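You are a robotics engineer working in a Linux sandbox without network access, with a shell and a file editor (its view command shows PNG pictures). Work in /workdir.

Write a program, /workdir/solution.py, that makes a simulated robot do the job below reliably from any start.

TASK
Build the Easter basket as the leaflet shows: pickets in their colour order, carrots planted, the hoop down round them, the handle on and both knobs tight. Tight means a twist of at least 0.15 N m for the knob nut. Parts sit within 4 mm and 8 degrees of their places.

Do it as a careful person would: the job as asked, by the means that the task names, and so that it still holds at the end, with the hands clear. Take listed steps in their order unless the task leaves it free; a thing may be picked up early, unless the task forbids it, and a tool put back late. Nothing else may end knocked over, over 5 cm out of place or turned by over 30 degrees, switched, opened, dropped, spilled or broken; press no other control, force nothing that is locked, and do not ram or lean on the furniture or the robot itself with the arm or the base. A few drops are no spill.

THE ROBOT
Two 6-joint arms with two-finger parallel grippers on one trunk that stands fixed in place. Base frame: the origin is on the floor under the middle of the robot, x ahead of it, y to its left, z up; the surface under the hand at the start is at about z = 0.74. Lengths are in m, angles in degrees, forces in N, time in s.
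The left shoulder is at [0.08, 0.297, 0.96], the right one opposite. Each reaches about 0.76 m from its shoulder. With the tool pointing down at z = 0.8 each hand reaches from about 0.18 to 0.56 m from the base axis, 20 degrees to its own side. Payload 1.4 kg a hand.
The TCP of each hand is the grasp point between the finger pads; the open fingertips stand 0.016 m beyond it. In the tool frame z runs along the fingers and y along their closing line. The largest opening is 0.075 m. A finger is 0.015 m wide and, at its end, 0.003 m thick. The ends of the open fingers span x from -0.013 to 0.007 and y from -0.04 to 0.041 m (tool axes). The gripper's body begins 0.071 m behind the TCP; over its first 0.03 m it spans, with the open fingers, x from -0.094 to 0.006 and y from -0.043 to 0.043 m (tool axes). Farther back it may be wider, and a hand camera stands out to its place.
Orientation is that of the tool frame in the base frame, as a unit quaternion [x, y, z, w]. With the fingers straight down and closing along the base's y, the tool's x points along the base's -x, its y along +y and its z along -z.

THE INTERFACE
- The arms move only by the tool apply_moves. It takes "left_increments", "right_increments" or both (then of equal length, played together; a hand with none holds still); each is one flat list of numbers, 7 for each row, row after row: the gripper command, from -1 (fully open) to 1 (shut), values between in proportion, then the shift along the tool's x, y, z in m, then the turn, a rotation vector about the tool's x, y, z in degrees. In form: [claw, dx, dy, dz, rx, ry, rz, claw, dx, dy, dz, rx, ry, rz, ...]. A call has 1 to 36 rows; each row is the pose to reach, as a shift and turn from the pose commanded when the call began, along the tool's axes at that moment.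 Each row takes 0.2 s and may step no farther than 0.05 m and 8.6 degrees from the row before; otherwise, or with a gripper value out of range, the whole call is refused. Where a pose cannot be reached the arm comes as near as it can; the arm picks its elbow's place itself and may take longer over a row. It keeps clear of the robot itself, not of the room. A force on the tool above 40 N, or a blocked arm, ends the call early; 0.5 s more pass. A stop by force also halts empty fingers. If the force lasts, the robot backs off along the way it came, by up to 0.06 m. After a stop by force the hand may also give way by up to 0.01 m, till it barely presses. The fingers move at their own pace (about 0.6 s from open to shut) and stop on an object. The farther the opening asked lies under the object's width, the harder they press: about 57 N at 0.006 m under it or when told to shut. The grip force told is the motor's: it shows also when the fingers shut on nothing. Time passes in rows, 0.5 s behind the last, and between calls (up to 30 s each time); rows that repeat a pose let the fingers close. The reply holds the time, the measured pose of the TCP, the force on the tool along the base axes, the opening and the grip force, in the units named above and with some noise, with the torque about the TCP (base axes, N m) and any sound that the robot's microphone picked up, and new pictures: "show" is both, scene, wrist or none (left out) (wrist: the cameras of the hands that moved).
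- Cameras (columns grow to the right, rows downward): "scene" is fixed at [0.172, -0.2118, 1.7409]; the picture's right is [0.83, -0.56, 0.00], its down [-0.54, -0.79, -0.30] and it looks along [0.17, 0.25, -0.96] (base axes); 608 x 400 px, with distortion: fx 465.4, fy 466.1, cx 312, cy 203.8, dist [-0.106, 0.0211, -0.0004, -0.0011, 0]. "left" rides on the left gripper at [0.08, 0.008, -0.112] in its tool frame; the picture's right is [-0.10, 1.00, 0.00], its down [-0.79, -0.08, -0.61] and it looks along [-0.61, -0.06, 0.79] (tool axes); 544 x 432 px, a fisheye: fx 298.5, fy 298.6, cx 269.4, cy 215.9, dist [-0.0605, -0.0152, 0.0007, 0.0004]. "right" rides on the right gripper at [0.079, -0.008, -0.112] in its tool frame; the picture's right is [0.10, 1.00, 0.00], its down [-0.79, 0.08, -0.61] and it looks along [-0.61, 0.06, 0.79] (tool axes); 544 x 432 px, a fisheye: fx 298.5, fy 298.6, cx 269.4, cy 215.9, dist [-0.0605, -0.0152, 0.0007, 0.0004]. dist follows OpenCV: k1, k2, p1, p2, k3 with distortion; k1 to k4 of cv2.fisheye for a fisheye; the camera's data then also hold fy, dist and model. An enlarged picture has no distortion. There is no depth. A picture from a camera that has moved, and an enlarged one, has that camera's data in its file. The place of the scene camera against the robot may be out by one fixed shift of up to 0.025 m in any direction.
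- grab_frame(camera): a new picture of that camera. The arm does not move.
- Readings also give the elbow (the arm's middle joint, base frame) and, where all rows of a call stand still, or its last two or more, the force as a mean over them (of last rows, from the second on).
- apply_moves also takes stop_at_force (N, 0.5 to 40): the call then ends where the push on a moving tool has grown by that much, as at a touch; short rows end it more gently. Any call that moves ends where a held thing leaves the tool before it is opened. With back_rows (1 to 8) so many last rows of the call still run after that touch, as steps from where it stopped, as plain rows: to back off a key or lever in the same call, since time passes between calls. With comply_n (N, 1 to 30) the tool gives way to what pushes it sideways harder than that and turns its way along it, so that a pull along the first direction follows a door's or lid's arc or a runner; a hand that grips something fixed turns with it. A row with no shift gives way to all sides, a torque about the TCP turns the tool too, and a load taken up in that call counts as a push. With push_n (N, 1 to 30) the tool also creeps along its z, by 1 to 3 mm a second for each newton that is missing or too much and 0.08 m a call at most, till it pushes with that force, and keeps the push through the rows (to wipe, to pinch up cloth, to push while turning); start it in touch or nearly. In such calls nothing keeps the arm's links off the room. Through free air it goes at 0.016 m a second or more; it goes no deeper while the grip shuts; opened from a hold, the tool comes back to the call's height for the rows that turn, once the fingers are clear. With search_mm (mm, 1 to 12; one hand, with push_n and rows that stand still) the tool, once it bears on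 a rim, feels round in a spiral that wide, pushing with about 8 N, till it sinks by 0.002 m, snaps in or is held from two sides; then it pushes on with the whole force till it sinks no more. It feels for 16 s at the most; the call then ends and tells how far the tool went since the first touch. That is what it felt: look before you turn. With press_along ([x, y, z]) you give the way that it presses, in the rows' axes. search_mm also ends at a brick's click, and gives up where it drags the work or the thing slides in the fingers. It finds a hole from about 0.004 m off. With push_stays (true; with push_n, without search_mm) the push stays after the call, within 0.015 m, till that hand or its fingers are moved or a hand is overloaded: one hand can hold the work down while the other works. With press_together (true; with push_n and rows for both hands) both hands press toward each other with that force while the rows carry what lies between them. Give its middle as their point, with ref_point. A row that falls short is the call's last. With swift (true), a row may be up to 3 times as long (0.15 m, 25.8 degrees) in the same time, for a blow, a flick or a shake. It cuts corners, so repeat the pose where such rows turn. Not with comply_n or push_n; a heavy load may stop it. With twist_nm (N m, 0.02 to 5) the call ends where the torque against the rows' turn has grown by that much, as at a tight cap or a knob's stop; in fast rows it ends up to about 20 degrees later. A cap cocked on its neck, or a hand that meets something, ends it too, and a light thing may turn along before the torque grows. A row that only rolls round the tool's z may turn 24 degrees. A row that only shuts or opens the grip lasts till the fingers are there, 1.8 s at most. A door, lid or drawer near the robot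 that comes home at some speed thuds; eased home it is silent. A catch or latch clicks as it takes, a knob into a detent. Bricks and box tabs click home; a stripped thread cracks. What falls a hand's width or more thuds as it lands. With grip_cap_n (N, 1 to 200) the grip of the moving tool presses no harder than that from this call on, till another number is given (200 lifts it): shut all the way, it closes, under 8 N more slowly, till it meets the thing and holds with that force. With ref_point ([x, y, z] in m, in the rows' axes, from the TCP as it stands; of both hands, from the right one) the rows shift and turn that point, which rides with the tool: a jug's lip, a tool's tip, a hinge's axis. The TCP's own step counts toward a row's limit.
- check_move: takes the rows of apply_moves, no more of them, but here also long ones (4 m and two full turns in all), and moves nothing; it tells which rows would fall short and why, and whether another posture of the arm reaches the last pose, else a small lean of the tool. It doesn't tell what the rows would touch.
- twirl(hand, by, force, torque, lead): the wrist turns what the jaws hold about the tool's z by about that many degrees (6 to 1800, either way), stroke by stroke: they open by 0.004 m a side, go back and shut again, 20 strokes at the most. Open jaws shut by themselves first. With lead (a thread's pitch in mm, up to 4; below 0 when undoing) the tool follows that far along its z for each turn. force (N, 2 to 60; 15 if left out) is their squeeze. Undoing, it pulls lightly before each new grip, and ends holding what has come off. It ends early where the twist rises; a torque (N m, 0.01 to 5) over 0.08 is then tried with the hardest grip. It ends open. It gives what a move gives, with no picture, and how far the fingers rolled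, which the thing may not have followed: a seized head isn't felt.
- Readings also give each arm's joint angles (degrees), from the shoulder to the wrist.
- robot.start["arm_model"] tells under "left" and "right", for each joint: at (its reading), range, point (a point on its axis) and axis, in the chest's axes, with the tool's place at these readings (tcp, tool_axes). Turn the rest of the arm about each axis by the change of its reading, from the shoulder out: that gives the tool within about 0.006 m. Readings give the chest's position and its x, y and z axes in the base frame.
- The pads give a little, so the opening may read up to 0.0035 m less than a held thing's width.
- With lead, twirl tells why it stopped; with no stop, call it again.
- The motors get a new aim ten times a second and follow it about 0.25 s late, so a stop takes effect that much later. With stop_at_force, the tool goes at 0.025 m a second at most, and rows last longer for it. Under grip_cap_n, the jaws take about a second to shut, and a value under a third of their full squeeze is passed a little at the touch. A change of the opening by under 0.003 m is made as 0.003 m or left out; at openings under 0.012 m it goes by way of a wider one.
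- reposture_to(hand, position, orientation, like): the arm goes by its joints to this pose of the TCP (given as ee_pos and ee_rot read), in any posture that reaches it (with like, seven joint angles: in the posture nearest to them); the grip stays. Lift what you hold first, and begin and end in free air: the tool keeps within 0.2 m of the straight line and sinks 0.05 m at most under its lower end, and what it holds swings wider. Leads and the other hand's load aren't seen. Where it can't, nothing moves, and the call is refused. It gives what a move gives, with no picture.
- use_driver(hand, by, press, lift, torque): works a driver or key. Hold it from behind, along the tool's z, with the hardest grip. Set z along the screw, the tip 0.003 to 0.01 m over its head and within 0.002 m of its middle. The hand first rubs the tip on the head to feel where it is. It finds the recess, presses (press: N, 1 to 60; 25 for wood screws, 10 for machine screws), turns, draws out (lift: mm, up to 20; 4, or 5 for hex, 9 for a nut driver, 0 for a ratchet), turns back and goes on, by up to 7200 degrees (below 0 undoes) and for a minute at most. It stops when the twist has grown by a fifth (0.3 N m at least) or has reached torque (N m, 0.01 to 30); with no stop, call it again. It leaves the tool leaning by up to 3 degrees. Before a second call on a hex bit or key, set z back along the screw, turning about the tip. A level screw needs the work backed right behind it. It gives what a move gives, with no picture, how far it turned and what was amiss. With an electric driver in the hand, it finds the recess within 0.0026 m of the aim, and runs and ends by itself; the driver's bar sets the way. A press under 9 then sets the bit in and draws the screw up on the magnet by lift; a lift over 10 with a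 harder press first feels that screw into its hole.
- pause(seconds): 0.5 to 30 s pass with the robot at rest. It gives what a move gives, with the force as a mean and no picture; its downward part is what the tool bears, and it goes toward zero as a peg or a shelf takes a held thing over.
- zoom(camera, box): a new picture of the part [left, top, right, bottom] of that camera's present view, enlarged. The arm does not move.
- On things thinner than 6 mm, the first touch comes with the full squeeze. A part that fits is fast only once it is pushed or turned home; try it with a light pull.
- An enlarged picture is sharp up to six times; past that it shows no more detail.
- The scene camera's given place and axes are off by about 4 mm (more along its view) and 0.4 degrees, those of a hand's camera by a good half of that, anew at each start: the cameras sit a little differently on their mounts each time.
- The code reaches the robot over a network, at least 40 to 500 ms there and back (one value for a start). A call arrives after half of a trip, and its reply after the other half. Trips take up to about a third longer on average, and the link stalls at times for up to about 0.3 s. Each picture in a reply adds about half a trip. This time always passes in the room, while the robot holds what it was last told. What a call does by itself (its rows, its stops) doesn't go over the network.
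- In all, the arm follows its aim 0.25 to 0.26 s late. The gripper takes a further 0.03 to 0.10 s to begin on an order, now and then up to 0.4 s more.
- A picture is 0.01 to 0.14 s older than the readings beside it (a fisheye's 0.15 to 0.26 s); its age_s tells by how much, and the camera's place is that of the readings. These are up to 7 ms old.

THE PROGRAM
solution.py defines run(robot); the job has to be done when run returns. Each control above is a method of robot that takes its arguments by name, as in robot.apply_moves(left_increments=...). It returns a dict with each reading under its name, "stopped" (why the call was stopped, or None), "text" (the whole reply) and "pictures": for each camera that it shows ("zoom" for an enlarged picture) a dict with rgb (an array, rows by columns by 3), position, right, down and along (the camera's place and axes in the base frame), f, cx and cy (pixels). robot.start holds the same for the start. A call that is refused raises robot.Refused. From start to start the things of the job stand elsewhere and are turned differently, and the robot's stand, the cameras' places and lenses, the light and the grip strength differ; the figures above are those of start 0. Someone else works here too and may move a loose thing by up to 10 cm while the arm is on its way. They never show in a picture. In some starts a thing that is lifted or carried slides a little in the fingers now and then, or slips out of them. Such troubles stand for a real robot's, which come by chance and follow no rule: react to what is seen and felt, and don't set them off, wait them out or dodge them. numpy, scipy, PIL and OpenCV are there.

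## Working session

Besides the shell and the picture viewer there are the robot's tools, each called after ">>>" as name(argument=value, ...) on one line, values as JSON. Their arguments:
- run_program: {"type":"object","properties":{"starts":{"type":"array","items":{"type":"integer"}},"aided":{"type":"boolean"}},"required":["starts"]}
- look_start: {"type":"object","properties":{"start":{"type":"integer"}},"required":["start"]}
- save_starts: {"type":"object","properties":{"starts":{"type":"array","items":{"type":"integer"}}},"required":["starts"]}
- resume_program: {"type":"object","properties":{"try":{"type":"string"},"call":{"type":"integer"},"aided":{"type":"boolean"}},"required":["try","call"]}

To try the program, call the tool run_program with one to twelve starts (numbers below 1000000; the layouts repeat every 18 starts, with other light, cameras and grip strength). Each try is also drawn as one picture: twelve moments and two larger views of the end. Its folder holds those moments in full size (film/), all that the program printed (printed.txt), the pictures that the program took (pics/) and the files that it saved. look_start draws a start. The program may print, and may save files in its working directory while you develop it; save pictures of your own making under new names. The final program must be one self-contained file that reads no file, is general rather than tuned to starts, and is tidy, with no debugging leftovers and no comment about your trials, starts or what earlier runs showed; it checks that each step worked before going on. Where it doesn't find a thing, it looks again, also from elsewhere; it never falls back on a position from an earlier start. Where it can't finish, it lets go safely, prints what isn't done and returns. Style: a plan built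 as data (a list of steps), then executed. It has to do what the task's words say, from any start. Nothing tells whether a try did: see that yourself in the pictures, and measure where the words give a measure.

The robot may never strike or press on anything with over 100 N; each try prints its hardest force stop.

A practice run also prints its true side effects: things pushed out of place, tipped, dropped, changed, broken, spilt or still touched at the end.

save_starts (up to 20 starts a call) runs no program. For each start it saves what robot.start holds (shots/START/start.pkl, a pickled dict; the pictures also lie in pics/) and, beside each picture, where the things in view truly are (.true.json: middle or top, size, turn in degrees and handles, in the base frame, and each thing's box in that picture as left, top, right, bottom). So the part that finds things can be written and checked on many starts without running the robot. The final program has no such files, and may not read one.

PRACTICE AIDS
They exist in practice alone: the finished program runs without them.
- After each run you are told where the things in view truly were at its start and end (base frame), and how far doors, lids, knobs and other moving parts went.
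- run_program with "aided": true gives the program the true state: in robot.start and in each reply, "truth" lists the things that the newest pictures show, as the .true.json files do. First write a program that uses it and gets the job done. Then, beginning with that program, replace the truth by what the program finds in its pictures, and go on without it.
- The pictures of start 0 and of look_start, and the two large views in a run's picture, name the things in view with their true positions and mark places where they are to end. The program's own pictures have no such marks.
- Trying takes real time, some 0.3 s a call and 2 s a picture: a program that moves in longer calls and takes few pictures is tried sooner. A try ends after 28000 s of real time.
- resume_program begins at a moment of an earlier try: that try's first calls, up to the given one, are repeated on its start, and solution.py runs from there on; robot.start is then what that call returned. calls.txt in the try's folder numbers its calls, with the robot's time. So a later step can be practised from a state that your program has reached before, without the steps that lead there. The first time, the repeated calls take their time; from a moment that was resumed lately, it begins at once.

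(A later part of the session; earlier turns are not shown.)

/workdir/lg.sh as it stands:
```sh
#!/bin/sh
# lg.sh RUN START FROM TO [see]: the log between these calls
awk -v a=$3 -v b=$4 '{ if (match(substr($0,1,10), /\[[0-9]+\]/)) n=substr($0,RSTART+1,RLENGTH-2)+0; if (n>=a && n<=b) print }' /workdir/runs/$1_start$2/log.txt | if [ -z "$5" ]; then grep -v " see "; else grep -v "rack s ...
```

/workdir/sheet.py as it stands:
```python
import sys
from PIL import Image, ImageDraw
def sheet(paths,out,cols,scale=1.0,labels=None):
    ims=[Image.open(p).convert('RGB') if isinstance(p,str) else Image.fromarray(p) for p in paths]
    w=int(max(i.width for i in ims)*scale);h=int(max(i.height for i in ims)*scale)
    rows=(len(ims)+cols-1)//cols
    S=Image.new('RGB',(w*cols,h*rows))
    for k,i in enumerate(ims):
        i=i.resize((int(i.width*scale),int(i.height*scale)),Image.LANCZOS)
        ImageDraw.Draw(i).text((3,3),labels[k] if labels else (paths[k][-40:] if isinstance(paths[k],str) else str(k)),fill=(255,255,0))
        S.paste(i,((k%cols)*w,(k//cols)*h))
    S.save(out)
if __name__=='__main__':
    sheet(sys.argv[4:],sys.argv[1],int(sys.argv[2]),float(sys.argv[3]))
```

```bash
cd /workdir; sed -n 1,235p src/c_sight.py
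```

```text
# ---------------------------------------------------------------- pictures

# A paint is a stretch in (log red/green, log blue/green) against the table's, its spread, and a range of log brightness.
PAINTS = {
    "wood": ((0.21, -0.28), (0.30, -0.42), 0.04, (-0.6, 1.1)),
    "brass": ((0.16, -0.35), (0.28, -0.80), 0.07, (-0.9, 1.2)),
    "rack": ((0.22, -0.06), (0.40, -0.30), 0.04, (-1.4, 0.2)),
    "carrot": ((0.44, -0.16), (0.72, -0.70), 0.06, (-1.2, 0.9)),
    "green": ((-0.35, -0.40), (-0.62, -0.55), 0.13, (-1.4, 0.8)),
    "blue": ((-0.32, 0.26), (-0.48, 0.42), 0.09, (-0.9, 1.0)),
    "yellow": ((0.14, -0.75), (0.26, -1.35), 0.08, (-0.9, 1.0)),
    "pink": ((0.40, 0.22), (0.53, 0.12), 0.065, (-0.9, 1.0)),
    "lilac": ((0.20, 0.42), (0.29, 0.31), 0.06, (-0.9, 1.0)),
    "white": ((0.01, 0.01), (0.09, -0.08), 0.035, (-0.2, 2.0)),
    "finger": ((0.0, 0.06), (0.12, -0.08), 0.07, (-2.5, -0.3)),
}
DIRECTIONS = 12


def tones(rgb):
    light = np.log(rgb + 6.0)
    return np.stack([light[..., 0] - light[..., 1], light[..., 2] - light[..., 1], light.mean(-1)], -1)


def misfit(tone, paint, shade=0.0):
    """How many spreads a tone lies from a paint; shade admits faces that are that much darker."""
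    (u, v), (u1, v1), spread, (dark, bright) = PAINTS[paint]
    x, y, light = tone[..., 0] - u, tone[..., 1] - v, tone[..., 2]
    part = np.clip((x * (u1 - u) + y * (v1 - v)) / ((u1 - u) ** 2 + (v1 - v) ** 2), 0, 1)
    light = np.maximum(dark - shade - light, 0) + np.maximum(light - bright, 0)
    return np.sqrt(((x - part * (u1 - u)) ** 2 + (y - part * (v1 - v)) ** 2) / spread ** 2 + (light / 0.1) ** 2)


def sampled(image, pixels):
    flat = pixels.astype(np.float32).reshape(-1, pixels.shape[-2], 2)
    out = cv2.remap(image, flat, None, cv2.INTER_LINEAR, borderMode=cv2.BORDER_REPLICATE)
    return out.reshape(pixels.shape[:-1] + image.shape[2:])


class Lens:
    def __init__(self, picture):
        self.focal = np.array([picture["f"], picture.get("fy", picture["f"])], float)
        self.centre = np.array([picture["cx"], picture["cy"]], float)
        self.model, self.dist = picture.get("model"), picture.get("dist")
        self.size = np.array(picture["rgb"].shape[1::-1])
        u, _, v = np.linalg.svd(np.array([picture["right"], picture["down"], picture["along"]]).T)
        self.told = pose(u @ v, picture["position"])

    def project(self, points):
        x, y, z, k = points[..., 0], points[..., 1], points[..., 2], self.dist
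        if self.model == "fisheye":
            r = np.hypot(x, y) + 1e-12
            angle = np.minimum(np.arctan2(r, z), 1.3)
            a2 = angle * angle
            scale = angle * (1 + a2 * (k[0] + a2 * (k[1] + a2 * (k[2] + a2 * k[3])))) / r
            u, v = x * scale, y * scale
        else:
            u, v = x / np.maximum(z, 1e-3), y / np.maximum(z, 1e-3)
            if self.model:
                r2 = np.minimum(u * u + v * v, 2.0)
                scale = 1 + r2 * (k[0] + r2 * (k[1] + r2 * k[4]))
                u, v = (u * scale + 2 * k[2] * u * v + k[3] * (r2 + 2 * u * u),
                        v * scale + k[2] * (r2 + 2 * v * v) + 2 * k[3] * u * v)
        return np.stack([u, v], -1) * self.focal + self.centre

    def shows(self, points, border=3):
        pixels = self.project(points)
        inside = ((pixels > border) & (pixels < self.size - 1 - border)).all(-1)
        return inside & (points[..., 2] > 0.53 * np.linalg.norm(points, axis=-1))


class View(Lens):
    def __init__(self, camera, picture, balance):
        super().__init__(picture)
        self.camera, self.balance = camera, balance
        self.rgb = cv2.GaussianBlur(picture["rgb"].astype(np.float32), (0, 0), 0.7)
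        self.tone = (tones(self.rgb) - balance).astype(np.float32)
        self._painted, self._borders = {}, {}

    def painted(self, paint):
        if paint not in self._painted:
            mask = 1 / (1 + (misfit(self.tone, paint) / 2.2) ** 6)
            if paint == "white":
                light = cv2.GaussianBlur(self.tone[..., 2], (0, 0), 1.0)
                size = int(self.focal[0] * (0.06 if self.camera == "scene" else 0.3))
                around = cv2.morphologyEx(light, cv2.MORPH_OPEN, np.ones((size, size), np.uint8))
                mask = mask * np.clip((light - np.maximum(around, -0.15) - 0.14) / 0.16, 0, 1)
            self._painted[paint] = mask.astype(np.float32)
        return self._painted[paint]

    def borders(self, paint, reach):
        """For each direction, how near a pixel is to a border of that paint facing that way (half size)."""
        if (paint, reach) not in self._borders:
            smooth = cv2.GaussianBlur(self.painted(paint), (0, 0), 1.0)
            dx, dy = (cv2.Sobel(smooth, cv2.CV_32F, *d, scale=-1 / 8) for d in ((1, 0), (0, 1)))
            strength = np.hypot(dx, dy) + 1e-6
            disc = cv2.getStructuringElement(cv2.MORPH_ELLIPSE, (reach // 2 * 2 + 1,) * 2)
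            maps = []
            for a in np.arange(DIRECTIONS) * 2 * np.pi / DIRECTIONS:
                facing = np.clip(((dx * float(np.cos(a)) + dy * float(np.sin(a))) / strength - 0.75) * 6, 0, 1)
                edge = cv2.dilate(np.minimum(strength * 7, 1) * facing, np.ones((2, 2), np.uint8))[::2, ::2]
                edge = cv2.GaussianBlur(cv2.dilate(edge, disc), (0, 0), 0.3 + reach / 4)
                maps.append(np.pad(edge, 1))
            self._borders[paint, reach] = np.array(maps)
        return self._borders[paint, reach]


def table_tone(picture):
    """The commonest greyish tone on the work area."""
    lens = Lens(picture)
    grid = np.stack(np.meshgrid(np.arange(0.25, 0.6, 0.012), np.arange(-0.3, 0.25, 0.012), [TABLE]), -1)
    points = carry(inverse(lens.told), grid.reshape(-1, 3))
    image = cv2.GaussianBlur(picture["rgb"].astype(np.float32), (0, 0), 1.0)
    found = tones(sampled(image, lens.project(points[lens.shows(points)])))
    found = found[(found[:, 2] > np.log(62)) & (abs(found[:, :2] - (0, -0.04)) < 0.17).all(1)]
    if len(found) < 30:
        return np.array([0.0, -0.04, 4.65])
    near = np.linalg.norm((found[:, None] - found) / (0.03, 0.03, 0.15), axis=-1) < 1
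    return found[near[near.sum(1).argmax()]].mean(0)


# ---------------------------------------------------------------- fitting shapes to pictures

class Outline:
    """The samples of a shape's outline that a view should show, with the shape at `place` in its axes.

    `others` may hide it: each is a shape, its pose, and whether that is given in the first shape's axes.
    """

    def __init__(self, view, shape, place, others, limit, margin=1.5 * MM):
        index, outward = shape.outline(inverse(place)[:3, 3])
        points = carry(place, shape.point[index])
        keep, behind = view.shows(points), np.full((2, len(index)), np.inf)
        self.whole = len(index)
        for k, (other, at, rides) in enumerate([(shape, place, False), *others]):
            rows = np.flatnonzero(keep)
            keep[rows], depths = self._sights(shape, index[rows], points[rows], other, place @ at if rides else at, margin if k else None)
            behind[:, rows] = np.minimum(behind[:, rows], depths)
        keep &= shape.rim[index] | (behind[0] <= behind[1])
        self.count = int(keep.sum())
        chosen = np.flatnonzero(keep)
        if self.count > limit:
            chosen = chosen[np.sort(np.random.default_rng(0).permutation(self.count)[:limit])]
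        index, outward = index[chosen], outward[chosen]
        self.point, self.paint, self.rim = shape.point[index], shape.paint[index], shape.rim[index]
        self.owner, self.face = shape.owner[index], shape.face[index]
        self.pixel = view.project(carry(place, self.point))
        along = unit(view.project(carry(place, self.point + 0.1 * MM * shape.tangent[index])) - self.pixel)
        normal = along[:, ::-1] * (1, -1)
        out = view.project(carry(place, self.point + 0.1 * MM * outward)) - self.pixel
        self.normal = normal * np.sign((normal * out).sum(1))[:, None]
        self.scale = np.linalg.norm(out, axis=1) / (0.1 * MM)
        moved = [view.project(carry(nudged(place, step), self.point)) - self.pixel for step in np.eye(6) * 1e-5]
        self.slope = (np.stack(moved, -1) * self.normal[..., None]).sum(1) / 1e-5
        self.swell = ((view.project(carry(place, self.point * shape.swelling)) - self.pixel) * self.normal).sum(1)

    @staticmethod
    def _sights(shape, index, points, other, at, margin):
        """Which samples the other shape leaves in sight, and how far behind each it shows another paint, and the same."""
        back = inverse(at)
        eye, rays = back[:3, 3], points @ back[:3, :3].T
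        length = np.linalg.norm(rays, axis=1)
        free, depths = np.ones(len(index), bool), np.full((2, len(index)), np.inf)
        for k, solid in enumerate(other.solids):
            to = solid.middle - eye
            near = np.flatnonzero(to @ to - (rays @ to / length) ** 2 < (solid.radius + 6 * MM) ** 2)
            if margin is None:
                near = near[shape.owner[index[near]] != k]
            if len(near):
                enter, leave = solid.crossing(eye, rays[near], 0.3 * MM if margin is None else margin)
                free[near[(enter < leave) & (enter < 1 - (1 * MM + 2 * (margin or 0)) / length[near]) & (enter > 0)]] = False
                same = (shape.paint[index[near]] == solid.paint).astype(int)
                met = (enter < leave) & (np.where(same, leave, enter) > 1)
                depths[same, near] = np.minimum(depths[same, near], np.where(met, enter, np.inf))
        return free, depths

    def doubt(self, spread):
        return np.sqrt(np.maximum((self.slope @ spread * self.slope).sum(1), 1e-9))

    def candidates(self, view, reach):
        """Along each sample's normal: where colour steps lie (pixels), and how well each suits its paint."""
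        steps = np.arange(-reach - 3, reach + 4)
        lines = self.pixel[:, None] + self.normal[:, None] * steps[:, None]
        side = (self.normal[:, ::-1] * (1, -1))[:, None]
        colour = np.mean([sampled(view.rgb, lines + k * side) for k in (-1.5, 0, 1.5)], axis=0)
        change = colour[:, 2:] - colour[:, :-2]
        change = np.sqrt(((change - 0.5 * change.mean(-1, keepdims=True)) ** 2).sum(-1))
        before, here, after = change[:, 1:-3], change[:, 2:-2], change[:, 3:-1]
        offset = steps[3:-3] + 0.5 * (before - after) / np.minimum(before - 2 * here + after, -1e-6)
        tone = tones(colour) - view.balance
        inner, outer = tone[:, :-6], tone[:, 6:]
        contrast = np.linalg.norm((inner - outer) * (1.5, 1.5, 1), axis=-1)
        score = ((here >= before) & (here > after)) * np.clip((contrast - 0.05) / 0.15, 0, 1)
        score = score * np.clip(here / (change.max(1, keepdims=True) * 0.25 + 2.5), 0, 1)
        self.blind = np.zeros(len(score), bool)
        for paint in set(self.paint):
            rows = self.paint == paint
            sides = np.array([inner[rows, reach], outer[rows, reach]])
            self.blind[rows] = ((misfit(sides, paint) < 2.5) & ((sides[..., 2] > 0.1) | (paint != "white"))).all(0)
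            better = misfit(outer[rows], paint) - misfit(inner[rows], paint)
            brighter = (inner[rows, :, 2] - outer[rows, :, 2]) * (5 * self.rim[rows, None] - 2 * (paint == "finger"))
            suits = np.clip(0.5 + np.clip(better / 2, -1, 1.5) + np.clip(brighter, -0.5, 0.7), 0.03, 1)
            score[rows] *= suits / (1 + (misfit(inner[rows], paint, 0.6) / 3.5) ** 4)
        return np.where(score > 0, offset, 0), score


class Fit:
    """A shape's pose in a camera's axes, and what the picture alone tells of a further nudge."""

    def __init__(self, place, information=None, pull=None, share=0.0, fair=0.0, count=0, seen=0.0):
        self.place, self.information, self.pull = place, information, pull
        self.share, self.fair, self.count, self.seen = share, fair, count, seen

    def surprise(self, expected, spread, looser):
        """How much less the picture disagrees with the expected pose once that is doubted more (chi squared)."""
        pull = self.pull - self.information @ gap(self.place, expected)
        tight, loose = (pull @ c @ np.linalg.solve(self.information @ c + np.eye(6), pull) for c in (spread, spread + looser))
        return loose - tight


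def search(view, shape, guess, spread, others, rng):
    """Coarse poses of a shape whose place is too unsure for its edges to be followed."""
    outline = Outline(view, shape, guess, others, 120)
    if outline.count < 8:
        return [guess]
    doubt = np.percentile(outline.doubt(spread), 75)
    if doubt < 3:
        return [guess]
    values, axes = np.linalg.eigh(spread)
    root = axes * np.sqrt(np.maximum(values, 0))
    bins = np.round(np.arctan2(outline.normal[:, 1], outline.normal[:, 0]) / (2 * np.pi) * DIRECTIONS)
    bins = bins.astype(int) % DIRECTIONS
    draws, width = rng.normal(size=(1500, 6)) * 1.2, 0.35
```

```bash
cd /workdir; sed -n 235,340p src/c_sight.py; python3 sheet.py v/a.png 2 1 runs/041_start57/ov/355.jpg runs/041_start57/ov/424.jpg
```

```text
    draws, width = rng.normal(size=(1500, 6)) * 1.2, 0.35
    for reach in [r for r in (16, 8, 4) if r < doubt * 0.7] + [2, 2]:
        steps = draws @ root.T
        points = Rotation.from_rotvec(steps[:, 3:]).as_matrix() @ outline.point.T + steps[:, :3, None]
        cell = np.rint(view.project(carry(guess, points.transpose(0, 2, 1))) / 2).astype(int) + 1
        score = -0.004 * (draws ** 2).sum(1)
        for paint in set(outline.paint):
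            maps, rows = view.borders(paint, reach), outline.paint == paint
            u, v = (np.clip(cell[:, rows, k], 0, maps.shape[2 - k] - 1) for k in (0, 1))
            score += maps[bins[rows], v, u].sum(1) / len(bins)
        best = draws[np.argsort(-score)[:25]]
        width = min(width, 0.7 * reach / doubt)
        noise = rng.normal(size=(700, 6)) * width * rng.choice((0.5, 1, 2.5), (700, 1))
        draws = np.vstack([best, best[rng.integers(0, 25, 700)] + noise])
    starts = [best[0]]
    for draw in best[1:]:
        if len(starts) < 2 and np.abs(outline.slope @ root @ (draw - starts[0])).mean() > 4:
            starts.append(draw)
    return [nudged(guess, root @ draw) for draw in starts]


def follow(view, shape, start, guess, spread, others):
    """Pull the shape's outline onto the picture's edges; the seventh unknown is its girth."""
    place, prior, girth = start, block_diag(np.linalg.inv(spread + np.eye(6) * 1e-12), 1), 0.0
    for reach, widths in ((12, (5, 4, 3, 2.5)), (7, (2.5, 2, 1.5)), (4, (1.5, 1.2, 1, 1))):
        outline = Outline(view, shape, place, others, 450)
        if outline.count < 8:
            return Fit(place, count=outline.count)
        offset, score = outline.candidates(view, reach)
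        variance = (0.5 ** 2 + (0.12 * MM * outline.scale) ** 2) * max(1, len(score) / 60)
        home, step, slope = np.r_[gap(place, guess), 0], np.r_[np.zeros(6), girth], np.c_[outline.slope, outline.swell]
        for width in widths:
            width = np.hypot(width, 0.12 * MM * outline.scale)[:, None]
            like = score * np.exp(-0.5 * ((offset - (slope @ step)[:, None]) / width) ** 2)
            weight = like / (like.sum(1, keepdims=True) + 0.15) / variance[:, None]
            information = slope.T * weight.sum(1) @ slope
            pull = slope.T @ (weight * offset).sum(1)
            step = np.linalg.solve(information + prior, pull + prior @ home)
        place, girth = nudged(place, step[:6]), step[6]
    shared = information[:6, 6] / (information[6, 6] + 1)
    pull, information = pull[:6] - shared * pull[6], information[:6, :6] - np.outer(shared, information[6, :6])
    found, worth = np.minimum(like.max(1) * 1.5, 1), np.where((outline.paint == "white") & ~outline.rim, 0.3, 1)
    fit = Fit(place, information, pull - information @ step[:6], found @ worth / worth.sum(),
              found @ worth / (np.maximum(found, ~outline.blind) @ worth + 1e-6), outline.count, outline.count / outline.whole)
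    fit.outline, fit.like = outline, like
    return fit


def track(view, shape, guess, spread, others=()):
    starts = search(view, shape, guess, spread, others, np.random.default_rng(1))
    return max((follow(view, shape, s, guess, spread, others) for s in starts), key=lambda fit: fit.share)


# ---------------------------------------------------------------- searching the table

GRID = 4 * MM
AREA = np.stack(np.meshgrid(np.arange(0.12, 0.78, GRID), np.arange(-0.52, 0.46, GRID), indexing="ij"), -1)


def cell_of(points):
    """The indices into AREA of these points."""
    index = np.rint((points[..., :2] - AREA[0, 0]) / GRID).astype(int)
    return tuple(np.clip(index[..., k], 0, AREA.shape[k] - 1) for k in (0, 1))


def stencil(kind, rest):
    """Points on a resting thing's paint and points just round it, with the weight of each."""
    rng, skin = np.random.default_rng(0), kind.shape.skin
    on = carry(rest, skin[np.min([s.distance(skin) for s in kind.shape.solids if s.paint == kind.paint], 0) < 0.1 * MM])
    round_it = rng.uniform(on.min(0) - 12 * MM, on.max(0) + 12 * MM, (1500, 3))
    round_it[:, 2] = np.median(on[:, 2])
    apart = cKDTree(on[:, :2]).query(round_it[:, :2])[0]
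    on, round_it = rng.permutation(on)[:70], round_it[(apart > 7 * MM) & (apart < 12 * MM)][:50]
    return np.vstack([on, round_it]), np.r_[np.full(len(on), 1 / len(on)), np.full(len(round_it), -1 / len(round_it))]


def likely_poses(view, camera, kind, rests, allowed, count=4):
    """Where in the allowed part of AREA the paint in a view best suits a thing that lies in one of these ways."""
    mask, back, margin = cv2.GaussianBlur(view.painted(kind.paint), (0, 0), 1.2), inverse(camera), 32

    @functools.lru_cache(maxsize=None)
    def layer(level):
        points = carry(back, np.dstack([AREA, np.full(allowed.shape, TABLE + level * GRID)]))
        return np.pad(sampled(mask, view.project(points)) * view.shows(points), margin)

    best, poses, which = np.zeros(allowed.shape, np.float32), [], np.zeros(allowed.shape, int)
    for rest in rests:
        points, weights = stencil(kind, rest)
        period = 360 / len(kind.variants) if abs(rest[2, 2]) > 0.999 else 360
        for yaw in np.arange(0, period, 6 * MM / np.linalg.norm(points[:, :2], axis=1).max() / DEG):
            score = np.zeros_like(best)
            for (i, j, level), weight in zip(np.rint(carry(about("z", yaw), points) / GRID).astype(int), weights):
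                score += float(weight) * layer(level)[margin + i:, margin + j:][:best.shape[0], :best.shape[1]]
            which[score > best], best = len(poses), np.maximum(best, score)
            poses.append(about("z", yaw) @ rest)
    best, found = best * allowed, []
    while len(found) < count and best.max() > 0.3:
        peak = np.unravel_index(best.argmax(), best.shape)
        found.append(shift(*AREA[peak], TABLE) @ poses[which[peak]])
        best[np.linalg.norm(AREA - AREA[peak], axis=-1) < 20 * MM] = 0
    return found
```

View /workdir/v/a.png

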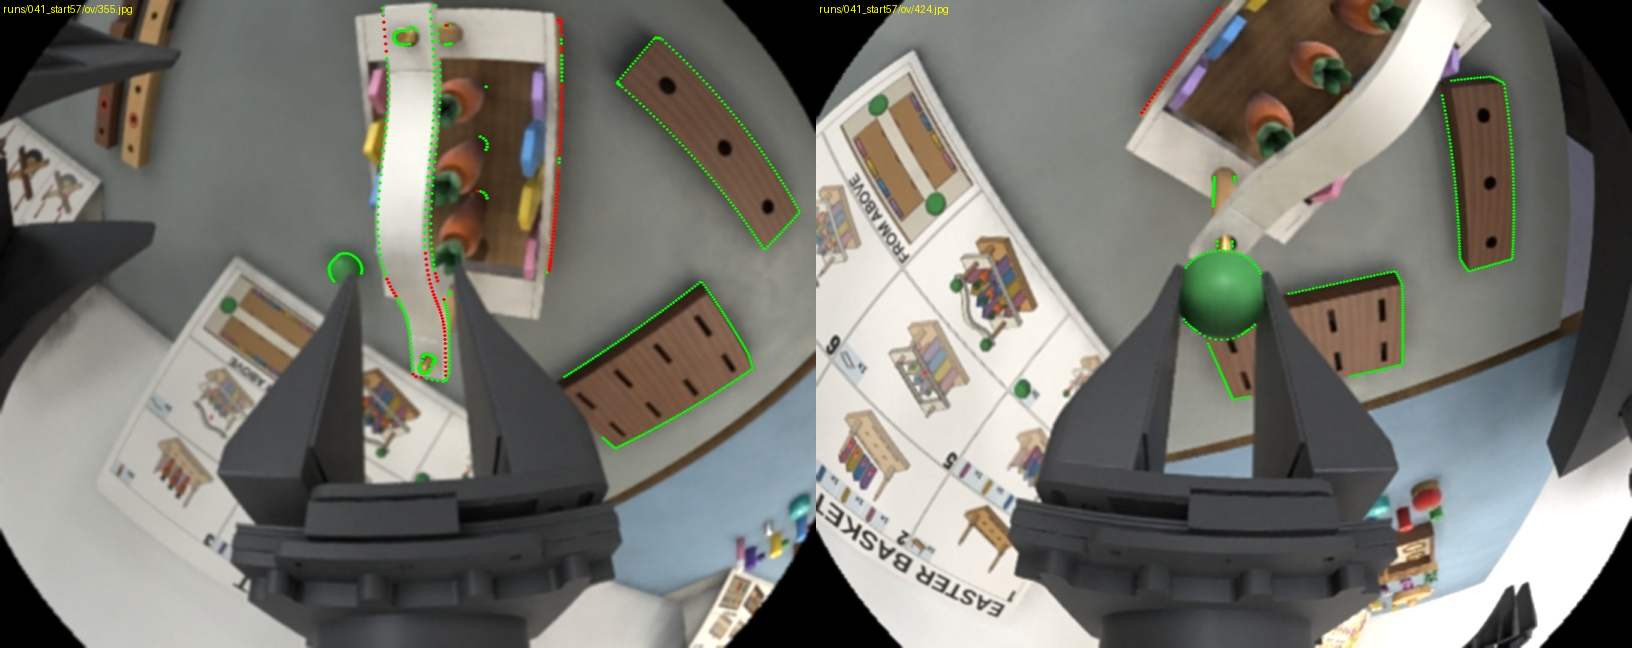

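```bash
cd /workdir; grep -n "^==" runs/041_start63/log.txt | cut -c1-150 | tail -16; ./lg.sh 041 63 118 146 see | cut -c1-120
```

```text
97:== TAKE left base tilt 20 [ 0.544 -0.003  0.74 ]
127:== LOWER left base None [0.48 0.02 0.74]
152:== TAKE left lilac picket tilt 40 rough [0.585 0.173 0.746]
164:== LOWER left lilac picket base [ 0.44  -0.026  0.746]
192:== TAKE left blue picket tilt 10 [0.5   0.23  0.746]
210:== LOWER left blue picket base [0.44  0.005 0.747]
235:== TAKE left yellow picket tilt 10 [0.497 0.177 0.746]
256:== LOWER left yellow picket base [0.439 0.037 0.747]
289:== TAKE left pink picket tilt 30 rough [0.628 0.172 0.746]
306:== LOWER left pink picket picket rack [0.499 0.23  0.746]
327:== TAKE left pink picket tilt 30 rough [0.5   0.23  0.746]
362:== LOWER left pink picket base [0.54  0.005 0.747]
383:== TAKE right pink picket tilt 30 [0.527 0.007 0.747]
407:== TAKE right pink picket tilt 25 [0.528 0.007 0.746]
[118] t228 l glide z84.1 err [3.1 -0.5 2.1 0.3 -0.4 0.] F [-4. -0.1 1.2] w 23.8 49.7
[119] t230 l glide z76.4 err [3.4 -0.3 9.1 0.1 -0.5 -0.1] F [-0.2 0.6 7.5] w 23.8 50.1
 miss [-0.3 -3.9 6.1 0.5 0.1]
[121] t232 l grip 39 F [-1.8 -0.6 -0.1] w 39.0 0.1
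[122] t235 l glide z132.5 err [0.2 0.2 0.7 0.1 -0.2 0.1] F [3. 0.5 -0.8] w 39.0 0.0
 [123] see l pink picket share 0.81/0.98 n 119 moved [-0.5 -0.3 -0.3 8.7 0.9 0.1]
 [123] see l pink picket share 0.90/1.00 n 103 moved [-0.5 0.2 -0.2 16.7 0.6 -0.4]
 [123] see l base share 0.93/0.96 n 407 moved [0.2 -0.7 0. -0.1 0.1 0.]
 [123] see l hoop share 0.68/0.75 n 271 moved [0.2 -0.1 -0.4 0.1 -0. -0.]
 [123] see l hoop share 0.69/0.75 n 266 moved [1. 1.4 0.1 0.1 -0. -1.]
== TAKE left pink picket tilt 30 rough [0.5 0.23 0.746]
[124] t237 l travel [0.503 0.231 0.86] err [0.9 -2.3 0.4 -0.1 -0.2 0.1] F [-3.7 0.6 -0.2] w 39.0 0.0
 [125] see l pink picket share 0.80/0.99 n 122 moved [0. 0.6 0. 3.6 0.1 -0.4]
 [125] see l pink picket share 0.92/1.00 n 104 moved [-0.1 0.6 1.5 8.5 0.1 -0.3]
 [125] see l base share 0.96/0.97 n 374 moved [-0.2 -0.9 -0.5 -0.2 0.2 -0.]
 [125] see l hoop share 0.70/0.80 n 221 moved [-0.2 0.3 0.5 -0. 0. -0.1]
 [125] see l hoop share 0.70/0.81 n 216 moved [-1.7 -0.1 0.1 -0. 0. -0.3]
[126] t239 l glide z119.5 err [0.1 -0.8 -0.1 0.1 -0.3 0.1] F [-7.7 0.5 -0.5] w 39.0 0.0
 [127] see l pink picket share 0.87/1.00 n 118 moved [-0.2 0.9 1. 2. 0. -1.2]
 [127] see l base share 0.98/0.98 n 341 moved [0.2 0.2 -0.2 -0.1 0.2 -0.]
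 [127] see l hoop share 0.73/0.80 n 226 moved [0. -0.1 0.1 -0. 0. 0.]
 [127] see l hoop share 0.72/0.80 n 226 moved [-0.1 -0.3 0. -0. 0. -0.]
 [127] see l handle share 0.87/0.87 n 24 moved [0.1 -0.1 -0.1 -0. 0. -0.1]
[128] t242 l glide z87.6 err [-2.1 0.8 -1.2 0.2 0.5 0.1] F [-6.5 0.6 0.7] w 39.0 0.1
 [129] see l pink picket share 0.96/0.97 n 97 moved [-0.2 2.5 -1. 3.8 0. -1.6]
[130] t245 l glide z67.2 err [2.5 0.6 -0.4 -0.2 -0.9 -0.1] F [-6.8 0. 0.8] w 39.0 0.1
 [131] see l pink picket share 0.67/0.67 n 94 moved [0.5 -1.3 -0.2 0.3 -0.4 0.8]
 [131] see l pink picket share 0.67/0.67 n 93 moved [0.7 -1.1 -0.2 1.2 -0.6 0.9]
 [132] see l pink picket share 1.00/1.00 n 95 moved [-0.2 2.1 0.5 -1.3 -0.2 -1.]
 [132] see l base share 0.33/0.62 n 277 moved [-0.8 0.4 1.2 -0.1 0.2 -0.1]
 [132] see l base share 0.98/0.98 n 300 moved [-1.1 -13.2 1.3 -0.5 0.2 -0.1]
 [132] see l hoop share 0.58/0.68 n 182 moved [2.7 -8.7 2.1 -0.4 0.1 0.7]
 [132] see l hoop share 0.66/0.73 n 186 moved [1.4 -11. 0.8 -0.1 0.1 -2.1]
[133] t248 l glide z69.3 err [1.9 1. 6.5 0.4 -1. -0.] F [-2.7 -0.5 -0.3] w 39.0 0.0
[134] t249 l grip 0 F [-2.6 1.8 0.1] w 24.6 50.0
[135] t252 l glide z100.2 err [9. -0.8 -4.6 -0. -2.2 0.] F [0.2 -0.2 -0.1] w 24.2 50.1
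 [136] see l pink picket share 0.75/0.99 n 97 moved [-1.7 8.4 0.4 4.1 1.6 -1.6]
 [136] see l pink picket share 0.96/0.96 n 101 moved [-1.6 12.4 -4.6 2.9 1.7 0.6]
== LOWER left pink picket base [0.54 0.005 0.747]
[137] t259 l travel [0.539 0.005 0.846] err [-0.3 0.5 -5.2 -0.2 0.4 0.] F [-0.4 -0.5 0.4] w 24.2 50.2
 [138] see l base share 0.10/0.13 n 329 moved [1.1 2.7 1.2 -0.3 -0.3 -0.2]
 [138] see l base share 0.93/0.96 n 374 moved [2.7 13. -1.9 -0.2 -0.2 0.4]
 [138] see l pink picket share 0.99/0.99 n 77 moved [-0.1 -2. -3.6 -6.8 0.6 9.2]
 [138] see l hoop share 0.85/0.85 n 294 moved [-2. 9. -1. 0.2 0. 1.9]
 [138] see l hoop share 0.85/0.85 n 294 moved [-1.5 9.5 -0.6 0.2 -0. 2.3]
[139] t262 l glide z105.8 err [1.2 -0.6 0.4 -0. -0.2 -0.2] F [2.5 -2.4 -0.9] w 24.2 50.1
 [140] see l base share 0.99/1.00 n 89 moved [-0.5 -0.4 1.5 -0.3 -0. -0.]
 [140] see l pink picket share 0.98/0.98 n 43 moved [-0.5 -2.2 -2. -3.8 0.5 1.6]
[141] t265 l glide z83.0 err [-0.5 -0.1 1.5 0. -0.1 -0.1] F [3.4 -2. 0.8] w 24.2 50.0
[142] t266 l glide z76.0 err [0.3 -0.4 3.1 0.1 0. -0.1] F [-2.4 1. 2.3] w 24.2 50.2
 miss [-0.6 -0.3 0.1 0.2 -0.]
[144] t269 l grip 39 F [1.2 -0.2 -0.2] w 39.4 0.0
[145] t272 l glide z120.9 err [1.4 -1.8 2.2 0.3 -0.5 -0.1] F [3.1 -3.1 -0.2] w 39.4 0.1
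 [146] see l base share 0.95/0.97 n 352 moved [-0.4 -0.2 -0.1 -0.3 -0. 0.]
 [146] see l pink picket share 0.98/0.98 n 56 moved [0. 0.1 -0.4 -2.6 -0.1 -0.1]
 [146] see l hoop share 0.80/0.82 n 483 moved [-0.2 0.2 0.2 0. 0.1 0.]
 [146] see l hoop share 0.80/0.82 n 483 moved [-0.4 0.1 0.2 0. 0.1 0.1]
== TAKE right pink picket tilt 30 [0.527 0.007 0.747]
```

```bash
cd /workdir; ./lg.sh 041 63 111 119 see | cut -c1-120; ls runs/041_start63/ov | sed -n 38,52p | tr '\n' ' '; python3 sheet.py v/a.png 3 0.66 runs/041_start63/ov/117.jpg runs/041_start63/ov/120.jpg runs/041_start63/ov/123.jpg runs/041_start63/ov/129.jpg runs/041_start63/ov/132.jpg runs/041_start63/ov/136.jpg
```

```text
[111] t216 l grip 0 F [2.8 0.5 -0.7] w 23.8 49.6
[112] t219 l glide z100.0 err [1.2 0.4 2.6 -0. -0.4 -0.1] F [-0.3 0. -1.9] w 23.8 49.7
 [113] see l pink picket share 0.97/0.97 n 101 moved [0.1 -0.6 -0.6 -0.8 0.1 -0.2]
== LOWER left pink picket picket rack [0.499 0.23 0.746]
[114] t224 l travel [0.495 0.23 0.842] err [0.2 -0.6 -1.9 0.1 0. 0.1] F [-0.1 -0.4 1.6] w 23.8 50.6
 [115] see l pink picket share 1.00/1.00 n 93 moved [-0.2 1.5 0.9 0.7 -0.1 0.]
 [115] see l base share 0.94/0.97 n 361 moved [0.1 -0.6 -0.3 0.1 0.2 0.1]
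 [115] see l hoop share 0.65/0.76 n 220 moved [0.2 -0.2 -0.3 0.1 0. 0.1]
 [115] see l hoop share 0.64/0.75 n 219 moved [1.5 0.5 0.1 0. 0. 0.5]
[116] t226 l glide z98.6 err [0.4 -0.7 -0.2 -0. 0.2 0.] F [-3.4 0.5 -0.2] w 23.8 49.6
 [117] see l pink picket share 0.97/0.97 n 71 moved [0.4 0.2 0.8 -0.7 0.1 0.]
[118] t228 l glide z84.1 err [3.1 -0.5 2.1 0.3 -0.4 0.] F [-4. -0.1 1.2] w 23.8 49.7
[119] t230 l glide z76.4 err [3.4 -0.3 9.1 0.1 -0.5 -0.1] F [-0.2 0.6 7.5] w 23.8 50.1
 miss [-0.3 -3.9 6.1 0.5 0.1]
107.jpg 109.jpg 113.jpg 115.jpg 117.jpg 123.jpg 125.jpg 127.jpg 129.jpg 131.jpg 132.jpg 136.jpg 138.jpg 140.jpg 146.jpg Traceback (most recent call last):
  File "/workdir/sheet.py", line 14, in <module>
    sheet(sys.argv[4:],sys.argv[1],int(sys.argv[2]),float(sys.argv[3]))
    ~~~~~^^^^^^^^^^^^^^^^^^^^^^^^^^^^^^^^^^^^^^^^^^^^^^^^^^^^^^^^^^^^^^
  File "/workdir/sheet.py", line 4, in sheet
    ims=[Image.open(p).convert('RGB') if isinstance(p,str) else Image.fromarray(p) for p in paths]
         ~~~~~~~~~~^^^
    fp = builtins.open(filename, "rb")
FileNotFoundError: [Errno 2] No such file or directory: 'runs/041_start63/ov/120.jpg'
```

```bash
cd /workdir; python3 sheet.py v/a.png 3 0.66 runs/041_start63/ov/115.jpg runs/041_start63/ov/117.jpg runs/041_start63/ov/123.jpg runs/041_start63/ov/129.jpg runs/041_start63/ov/132.jpg runs/041_start63/ov/136.jpg; cat dev/log.py | head -120
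```

```text
def status(hand, tag, target=None):
    r = hand.cell.robot.last
    e = '' if target is None else 'err %s' % np.r_[(hand.pose()[:3, 3] - target[:3, 3]) / MM, gap(target, hand.pose())[3:] / DEG].round(1)
    print('[%d] t%.0f' % (hand.cell.robot.n, r['clock']), hand.name[0], tag, e, 'F', hand.force, 'M', hand.moment, 'w %.1f' % hand.width, hand.squeeze)
def _wrap(cls, name, before=None, after=None):
    old = getattr(cls, name)
    def new(self, *a, **k):
        if before: before(self, *a, **k)
        out = old(self, *a, **k)
        if after: after(self, *a, **k)
        return out
    setattr(cls, name, new)
def _gd(g):
    R = g.at[:3, :3] @ DOWN[:3, :3].T
    return 'tilt %.0f%s' % (lean_of(R), ' rough' * g.rough)
_wrap(Hand, 'glide', after=lambda h, t, *a, **k: status(h, 'glide z%.1f' % (t[2, 3] / MM - 740), t))
_wrap(Hand, 'travel', after=lambda h, t, *a, **k: status(h, 'travel %s' % t[:3, 3].round(3), t))
_wrap(Hand, 'grip', after=lambda h, o, **k: status(h, 'grip %.0f' % o))
_wrap(Handler, 'take', before=lambda s, h, t, g, v: print('== TAKE', h.name, t.name, _gd(g), t.pose()[:3, 3].round(3)))
_wrap(Handler, 'lower', before=lambda s, h, t, seat, v: print('== LOWER', h.name, t.name, seat.host and seat.host.name, seat.pose()[:3, 3].round(3)),
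      after=lambda s, h, t, seat, v: print('   miss', np.round(seat.miss(t), 1)))
_wrap(Hand, 'sweep', after=lambda h, t, *a, **k: status(h, 'sweep %d' % len(t), t[-1]))
_wrap(Handler, 'stroke', after=lambda s, h, t, d: print('   stroke', d, 'h %.1f' % t.seat.miss(t).height, 'base', (s.base.pose()[:2, 3] / MM).round(1), '%.1f' % yaw_of(s.base.pose())))
_wrap(Handler, 'approach', before=lambda s, h, t, g, v: t.seat and t.seat.spin and print('== TIGHTEN', h.name, _gd(g)))
_na = Seat.next_aim
def _next_aim(s, blocked):
    a = _na(s, blocked)
    if blocked: print('   BLOCKED', len(blocked), blocked[-1].round(1), 'aim', a.round(1))
    return a
Seat.next_aim = _next_aim
_wrap(Builder, 'inspect', before=lambda s: print('== INSPECT'), after=lambda s: print('   worst', np.abs([g.miss(t) for g, t in s.fitted.items()]).max(0).round(1)))
_wrap(Finder, 'locate', before=lambda s, t: print('== LOCATE', t.name, t.middle().round(3)), after=lambda s, t: print('   found at', t.middle().round(3), 'lean %.0f' % lean_of(t.pose())))
class _P(pickle.Pickler):
    def persistent_id(s, o):
        if isinstance(o, Rec): return 'Rec!'
        if isinstance(o, type) and globals().get(o.__name__) is o and o.__module__ == Cell.__module__: return o.__name__
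class _Any:
    def __new__(c, *a): return object.__new__(c)
class _U(pickle.Unpickler):
    def persistent_load(s, n): return None if n == 'Rec!' else _Any if n == 'Step' else globals()[n]
def checkpoint(job):
    os.makedirs('cp', exist_ok=True)
    with open('cp/%d.pkl' % job.cell.robot.n, 'wb') as f: _P(f).dump((job, job.cell.robot.n))
    print('CHECKPOINT', job.cell.robot.n, 'fitted', len(job.fitted), 'real %.0f' % (time.time() - job.cell.robot.t0))
def restore(robot, path):
    job, n = _U(open(path, 'rb')).load(); job.cell.robot = Rec(robot); job.cell.robot.n = n
    fresh = kinds()
    for name, kind in job.cell.kinds.items(): kind.__dict__.update(fresh[name].__dict__)
    for t in job.cell.things: t.__dict__.pop('shape', None)
    job.plan = PLAN
    for step, seats in zip(PLAN, job.seats):
        for (_, at), seat in zip(step.parts, seats):
            dz = at[2] * MM - seat.at[2, 3]; seat.at[2, 3] += dz
            seat.__init__(seat.host, seat.at, kind=seat.kind, **step.seat)
            if abs(dz) > 1e-6 and seat in job.fitted: job.settle(job.fitted[seat], seat)
    for seat in job.rack_slots + job.rack_holes: seat.__init__(seat.host, seat.at, seat.levels)
    for h in job.hands:
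        h.load = h.burden()
        if h.grasp is not None and h.held(): h.grasp = min(h.held().kind.grasps, key=lambda g: abs(g.at - h.grasp.at).sum())
    return job
class Enough(Exception): pass
LIMIT = 99
def _adv(job, k):
    checkpoint(job)
    if len(job.fitted) >= LIMIT: raise Enough
_wrap(Builder, 'advance', before=_adv, after=lambda j, k: print('FITTED', *[(t.name, np.round(g.miss(t), 1)) for g, t in list(j.fitted.items())[-1:]]))
def drive(job, go):
    try: go()
    except Enough: pass
    except Exception: builtins.print(traceback.format_exc()[-700:])
    r = job.cell.robot
    builtins.print('fitted', len(job.fitted), 'calls', r.n, 'real %.0f busy %.0f' % (time.time() - r.t0, r.busy))
```

View /workdir/v/a.png

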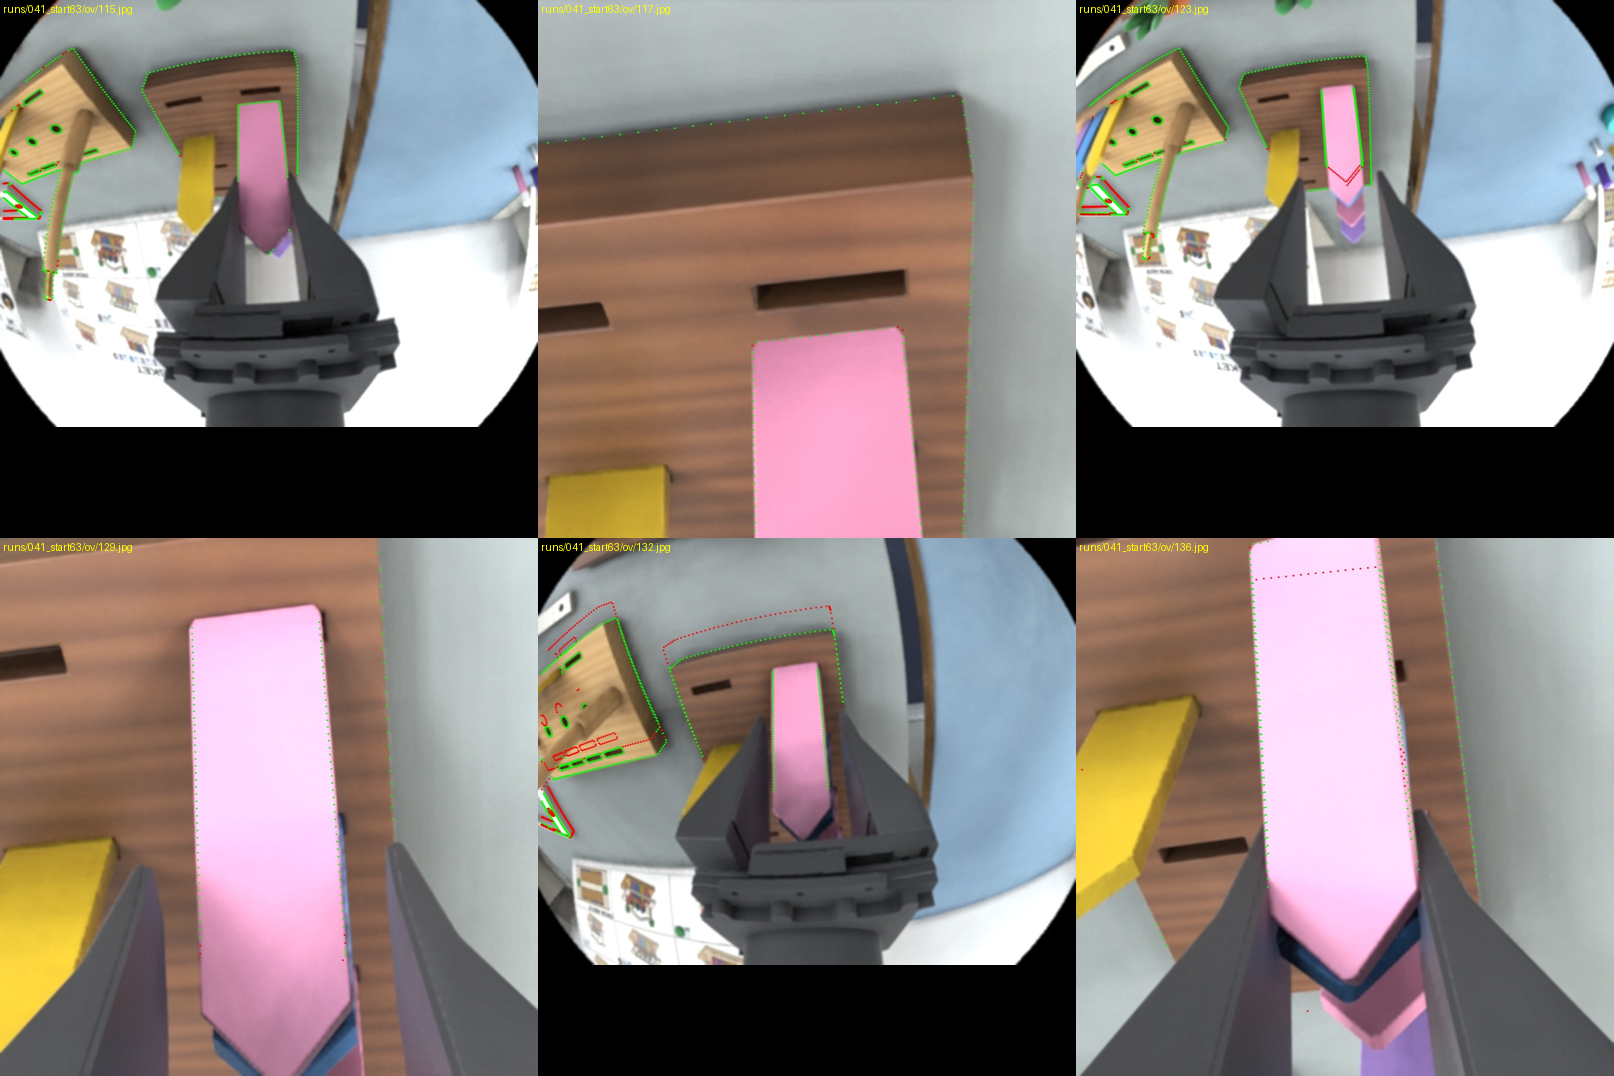

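```bash
cd /workdir; cp -r src bak/ctx9a; tail -qn1 runs/041_start*/printed.txt; cat dev/y3.py dev/rec.py; cat dev/q5.py; cat dev/t6.py; cat dev/ed.py
```

```text
fitted 11 calls 321 real 617 busy 498
fitted 15 calls 757 real 2110 busy 1402
fitted 3 calls 170 real 325 busy 260
fitted 11 calls 330 real 639 busy 527
def run(robot):
    if FROM: job = restore(robot, '/workdir/runs/' + FROM)
    else: job = Builder(Rec(robot), PLAN)
    drive(job, lambda: (job.work(), job.stand_back()))


# ---- dev harness
import pickle, time, traceback, os, json, glob
np.set_printoptions(precision=3, suppress=True, linewidth=170)
U6 = np.r_[[MM] * 3, [DEG] * 3]
import builtins
_LOG = open('log.txt', 'w')
def print(*a, **k): builtins.print(*a, file=_LOG, flush=True)
class Rec:
    def __init__(s, robot):
        s.r, s.start, s.Refused, s.n, s.t0, s.busy = robot, robot.start, robot.Refused, 0, time.time(), 0
        s.f = open('rec.pkl', 'wb'); pickle.dump(('start', {}, robot.start), s.f); s.truth = robot.start.get('truth'); s.last = robot.start
    def __getattr__(s, m):
        if m.startswith('__'): raise AttributeError(m)
        def call(**kw):
            t = time.time(); s.n += 1
            r = getattr(s.r, m)(**kw); s.busy += time.time() - t
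            pickle.dump((m, kw, r), s.f); s.f.flush()
            if r.get('truth'): s.truth = r['truth']
            if 'clock' in r and 'left_ee_pos' in r: s.last = r
            odd = [l for l in r['text'].split('\n') if l and not l.startswith(('clock', 'left', 'right', 'chest', 'every row'))]
            if r.get('stopped') or (odd and m not in ('zoom', 'grab_frame')): print('   [%d] %s' % (s.n, m), r.get('stopped'), ' | '.join(odd)[:400])
            return r
        return call
    def __reduce__(s): return (int, (0,))
def dump_fit(cell, view, node, shape, fit, before):
    name = getattr(node, 'name', '?')
    g = gap(before, fit.place) / U6
    print('   [%d] see %s %s share %.2f/%.2f n %d moved %s' % (cell.robot.n, view.camera[0], name, fit.share, fit.fair, fit.count, g.round(1)))
    if hasattr(fit, 'outline'):
        if not hasattr(view, 'im'): view.im = cv2.resize(np.clip(view.rgb * 1.25, 0, 255).astype(np.uint8), None, fx=1.5, fy=1.5, interpolation=cv2.INTER_CUBIC)
        for p, l in zip(fit.outline.pixel, fit.like.max(1)):
            cv2.circle(view.im, tuple((((p + .5) * 1.5 - .5) * 16).round().astype(int).tolist()), 12, (0, 255, 0) if l > .4 else (255, 0, 0), -1, cv2.LINE_AA, 4)
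        os.makedirs('ov', exist_ok=True); cv2.imwrite('ov/%03d.jpg' % cell.robot.n, view.im[..., ::-1])
_fit = Cell.fit
def _logged_fit(self, view, node, shape, *a, **k):
    before = self.belief.expect(self.cameras[view.camera], node)[0]
    fit = _fit(self, view, node, shape, *a, **k)
    if fit.count >= 15 and (node not in self.hands.values() or fit.share < .7): dump_fit(self, view, node, shape, fit, before)
    return fit
Cell.fit = _logged_fit
def true_things(s):
    T = {}
    for f in glob.glob(f'/workdir/shots/{s % 18}/pics/*.true.json'):
        for t in json.load(open(f))['things']: T[t['name'], tuple(t['centre'])] = t
    return list(T.values())
def start_no(): return int(os.getcwd().split('start')[-1])
def compare(cell, s):
    T = true_things(s); out = []
    for t in cell.things:
        c = [np.array(u['centre']) for u in T if u['name'].endswith(t.name)]
        if c: out.append((t.name, round(min(np.linalg.norm(t.middle() - u) for u in c) / MM, 1) if t.found else None))
    return out
exec(open('/workdir/dev/q2.py').read().split('for f in sys')[0])
for run in sys.argv[1:]:
    P(run)
    for n in sorted(int(f[:-4]) for f in os.listdir(f'/workdir/runs/{run}/cp')):
        job=restore(R,f'/workdir/runs/{run}/cp/{n}.pkl'); out=[]
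        for g in job.seats[0]+job.seats[3]:
            if g in job.fitted:
                t=job.fitted[g]; tip=carry(inverse(job.base.pose())@t.pose(),[0,0,0.091])
                out.append('%5.1f'%(abs(tip[1])/MM-43))
            else: out.append('     ')
        if n>30: P('%4d'%n,''.join(out))
from dv import *
exec(open('dev/y2.py').read()); JOB=lambda r:Builder(r,PLAN)
for s in map(int,sys.argv[1:]):
    f=fake(s); t=time.time(); out=[]
    for k,(step,goals) in enumerate(zip(PLAN,f.seats)):
        st=Seat(None,f.station(k)) if k<6 else Seat(None,f.base.at)
        if np.abs(st.miss(f.base)).max()>0.1:
            c,m=f.moves_for(f.base,st); out.append('[B %s%.1f %.2f %.2f %.0f]'%(m[0][1].name[0],c,*st.at[:2,3],yaw_of(st.at)))
        f.base.at=st.at
        while todo:=f.todo(k):
            c,g,th=f.next_part(todo); c,m=f.moves_for(th,g)
            out.append(''.join(x[1].name[0].upper() if x[2].rough else x[1].name[0] for x in m[::2])+'%.0f'%c); f.settle(th,g); f.fitted[g]=th
            if k==6: out[-1]+='/%d'%plan_strokes(f.cell,th,g)[3]
        out.append('|')
    print(s,' '.join(out),'%.0fs'%(time.time()-t),flush=True)
def sub(p,a,b):
    import glob
    p=glob.glob('/workdir/src/%s_*.py'%p)[0] if len(p)==1 else p
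    s=open(p).read(); assert s.count(a)==1,(p,s.count(a),a); open(p,'w').write(s.replace(a,b))
```

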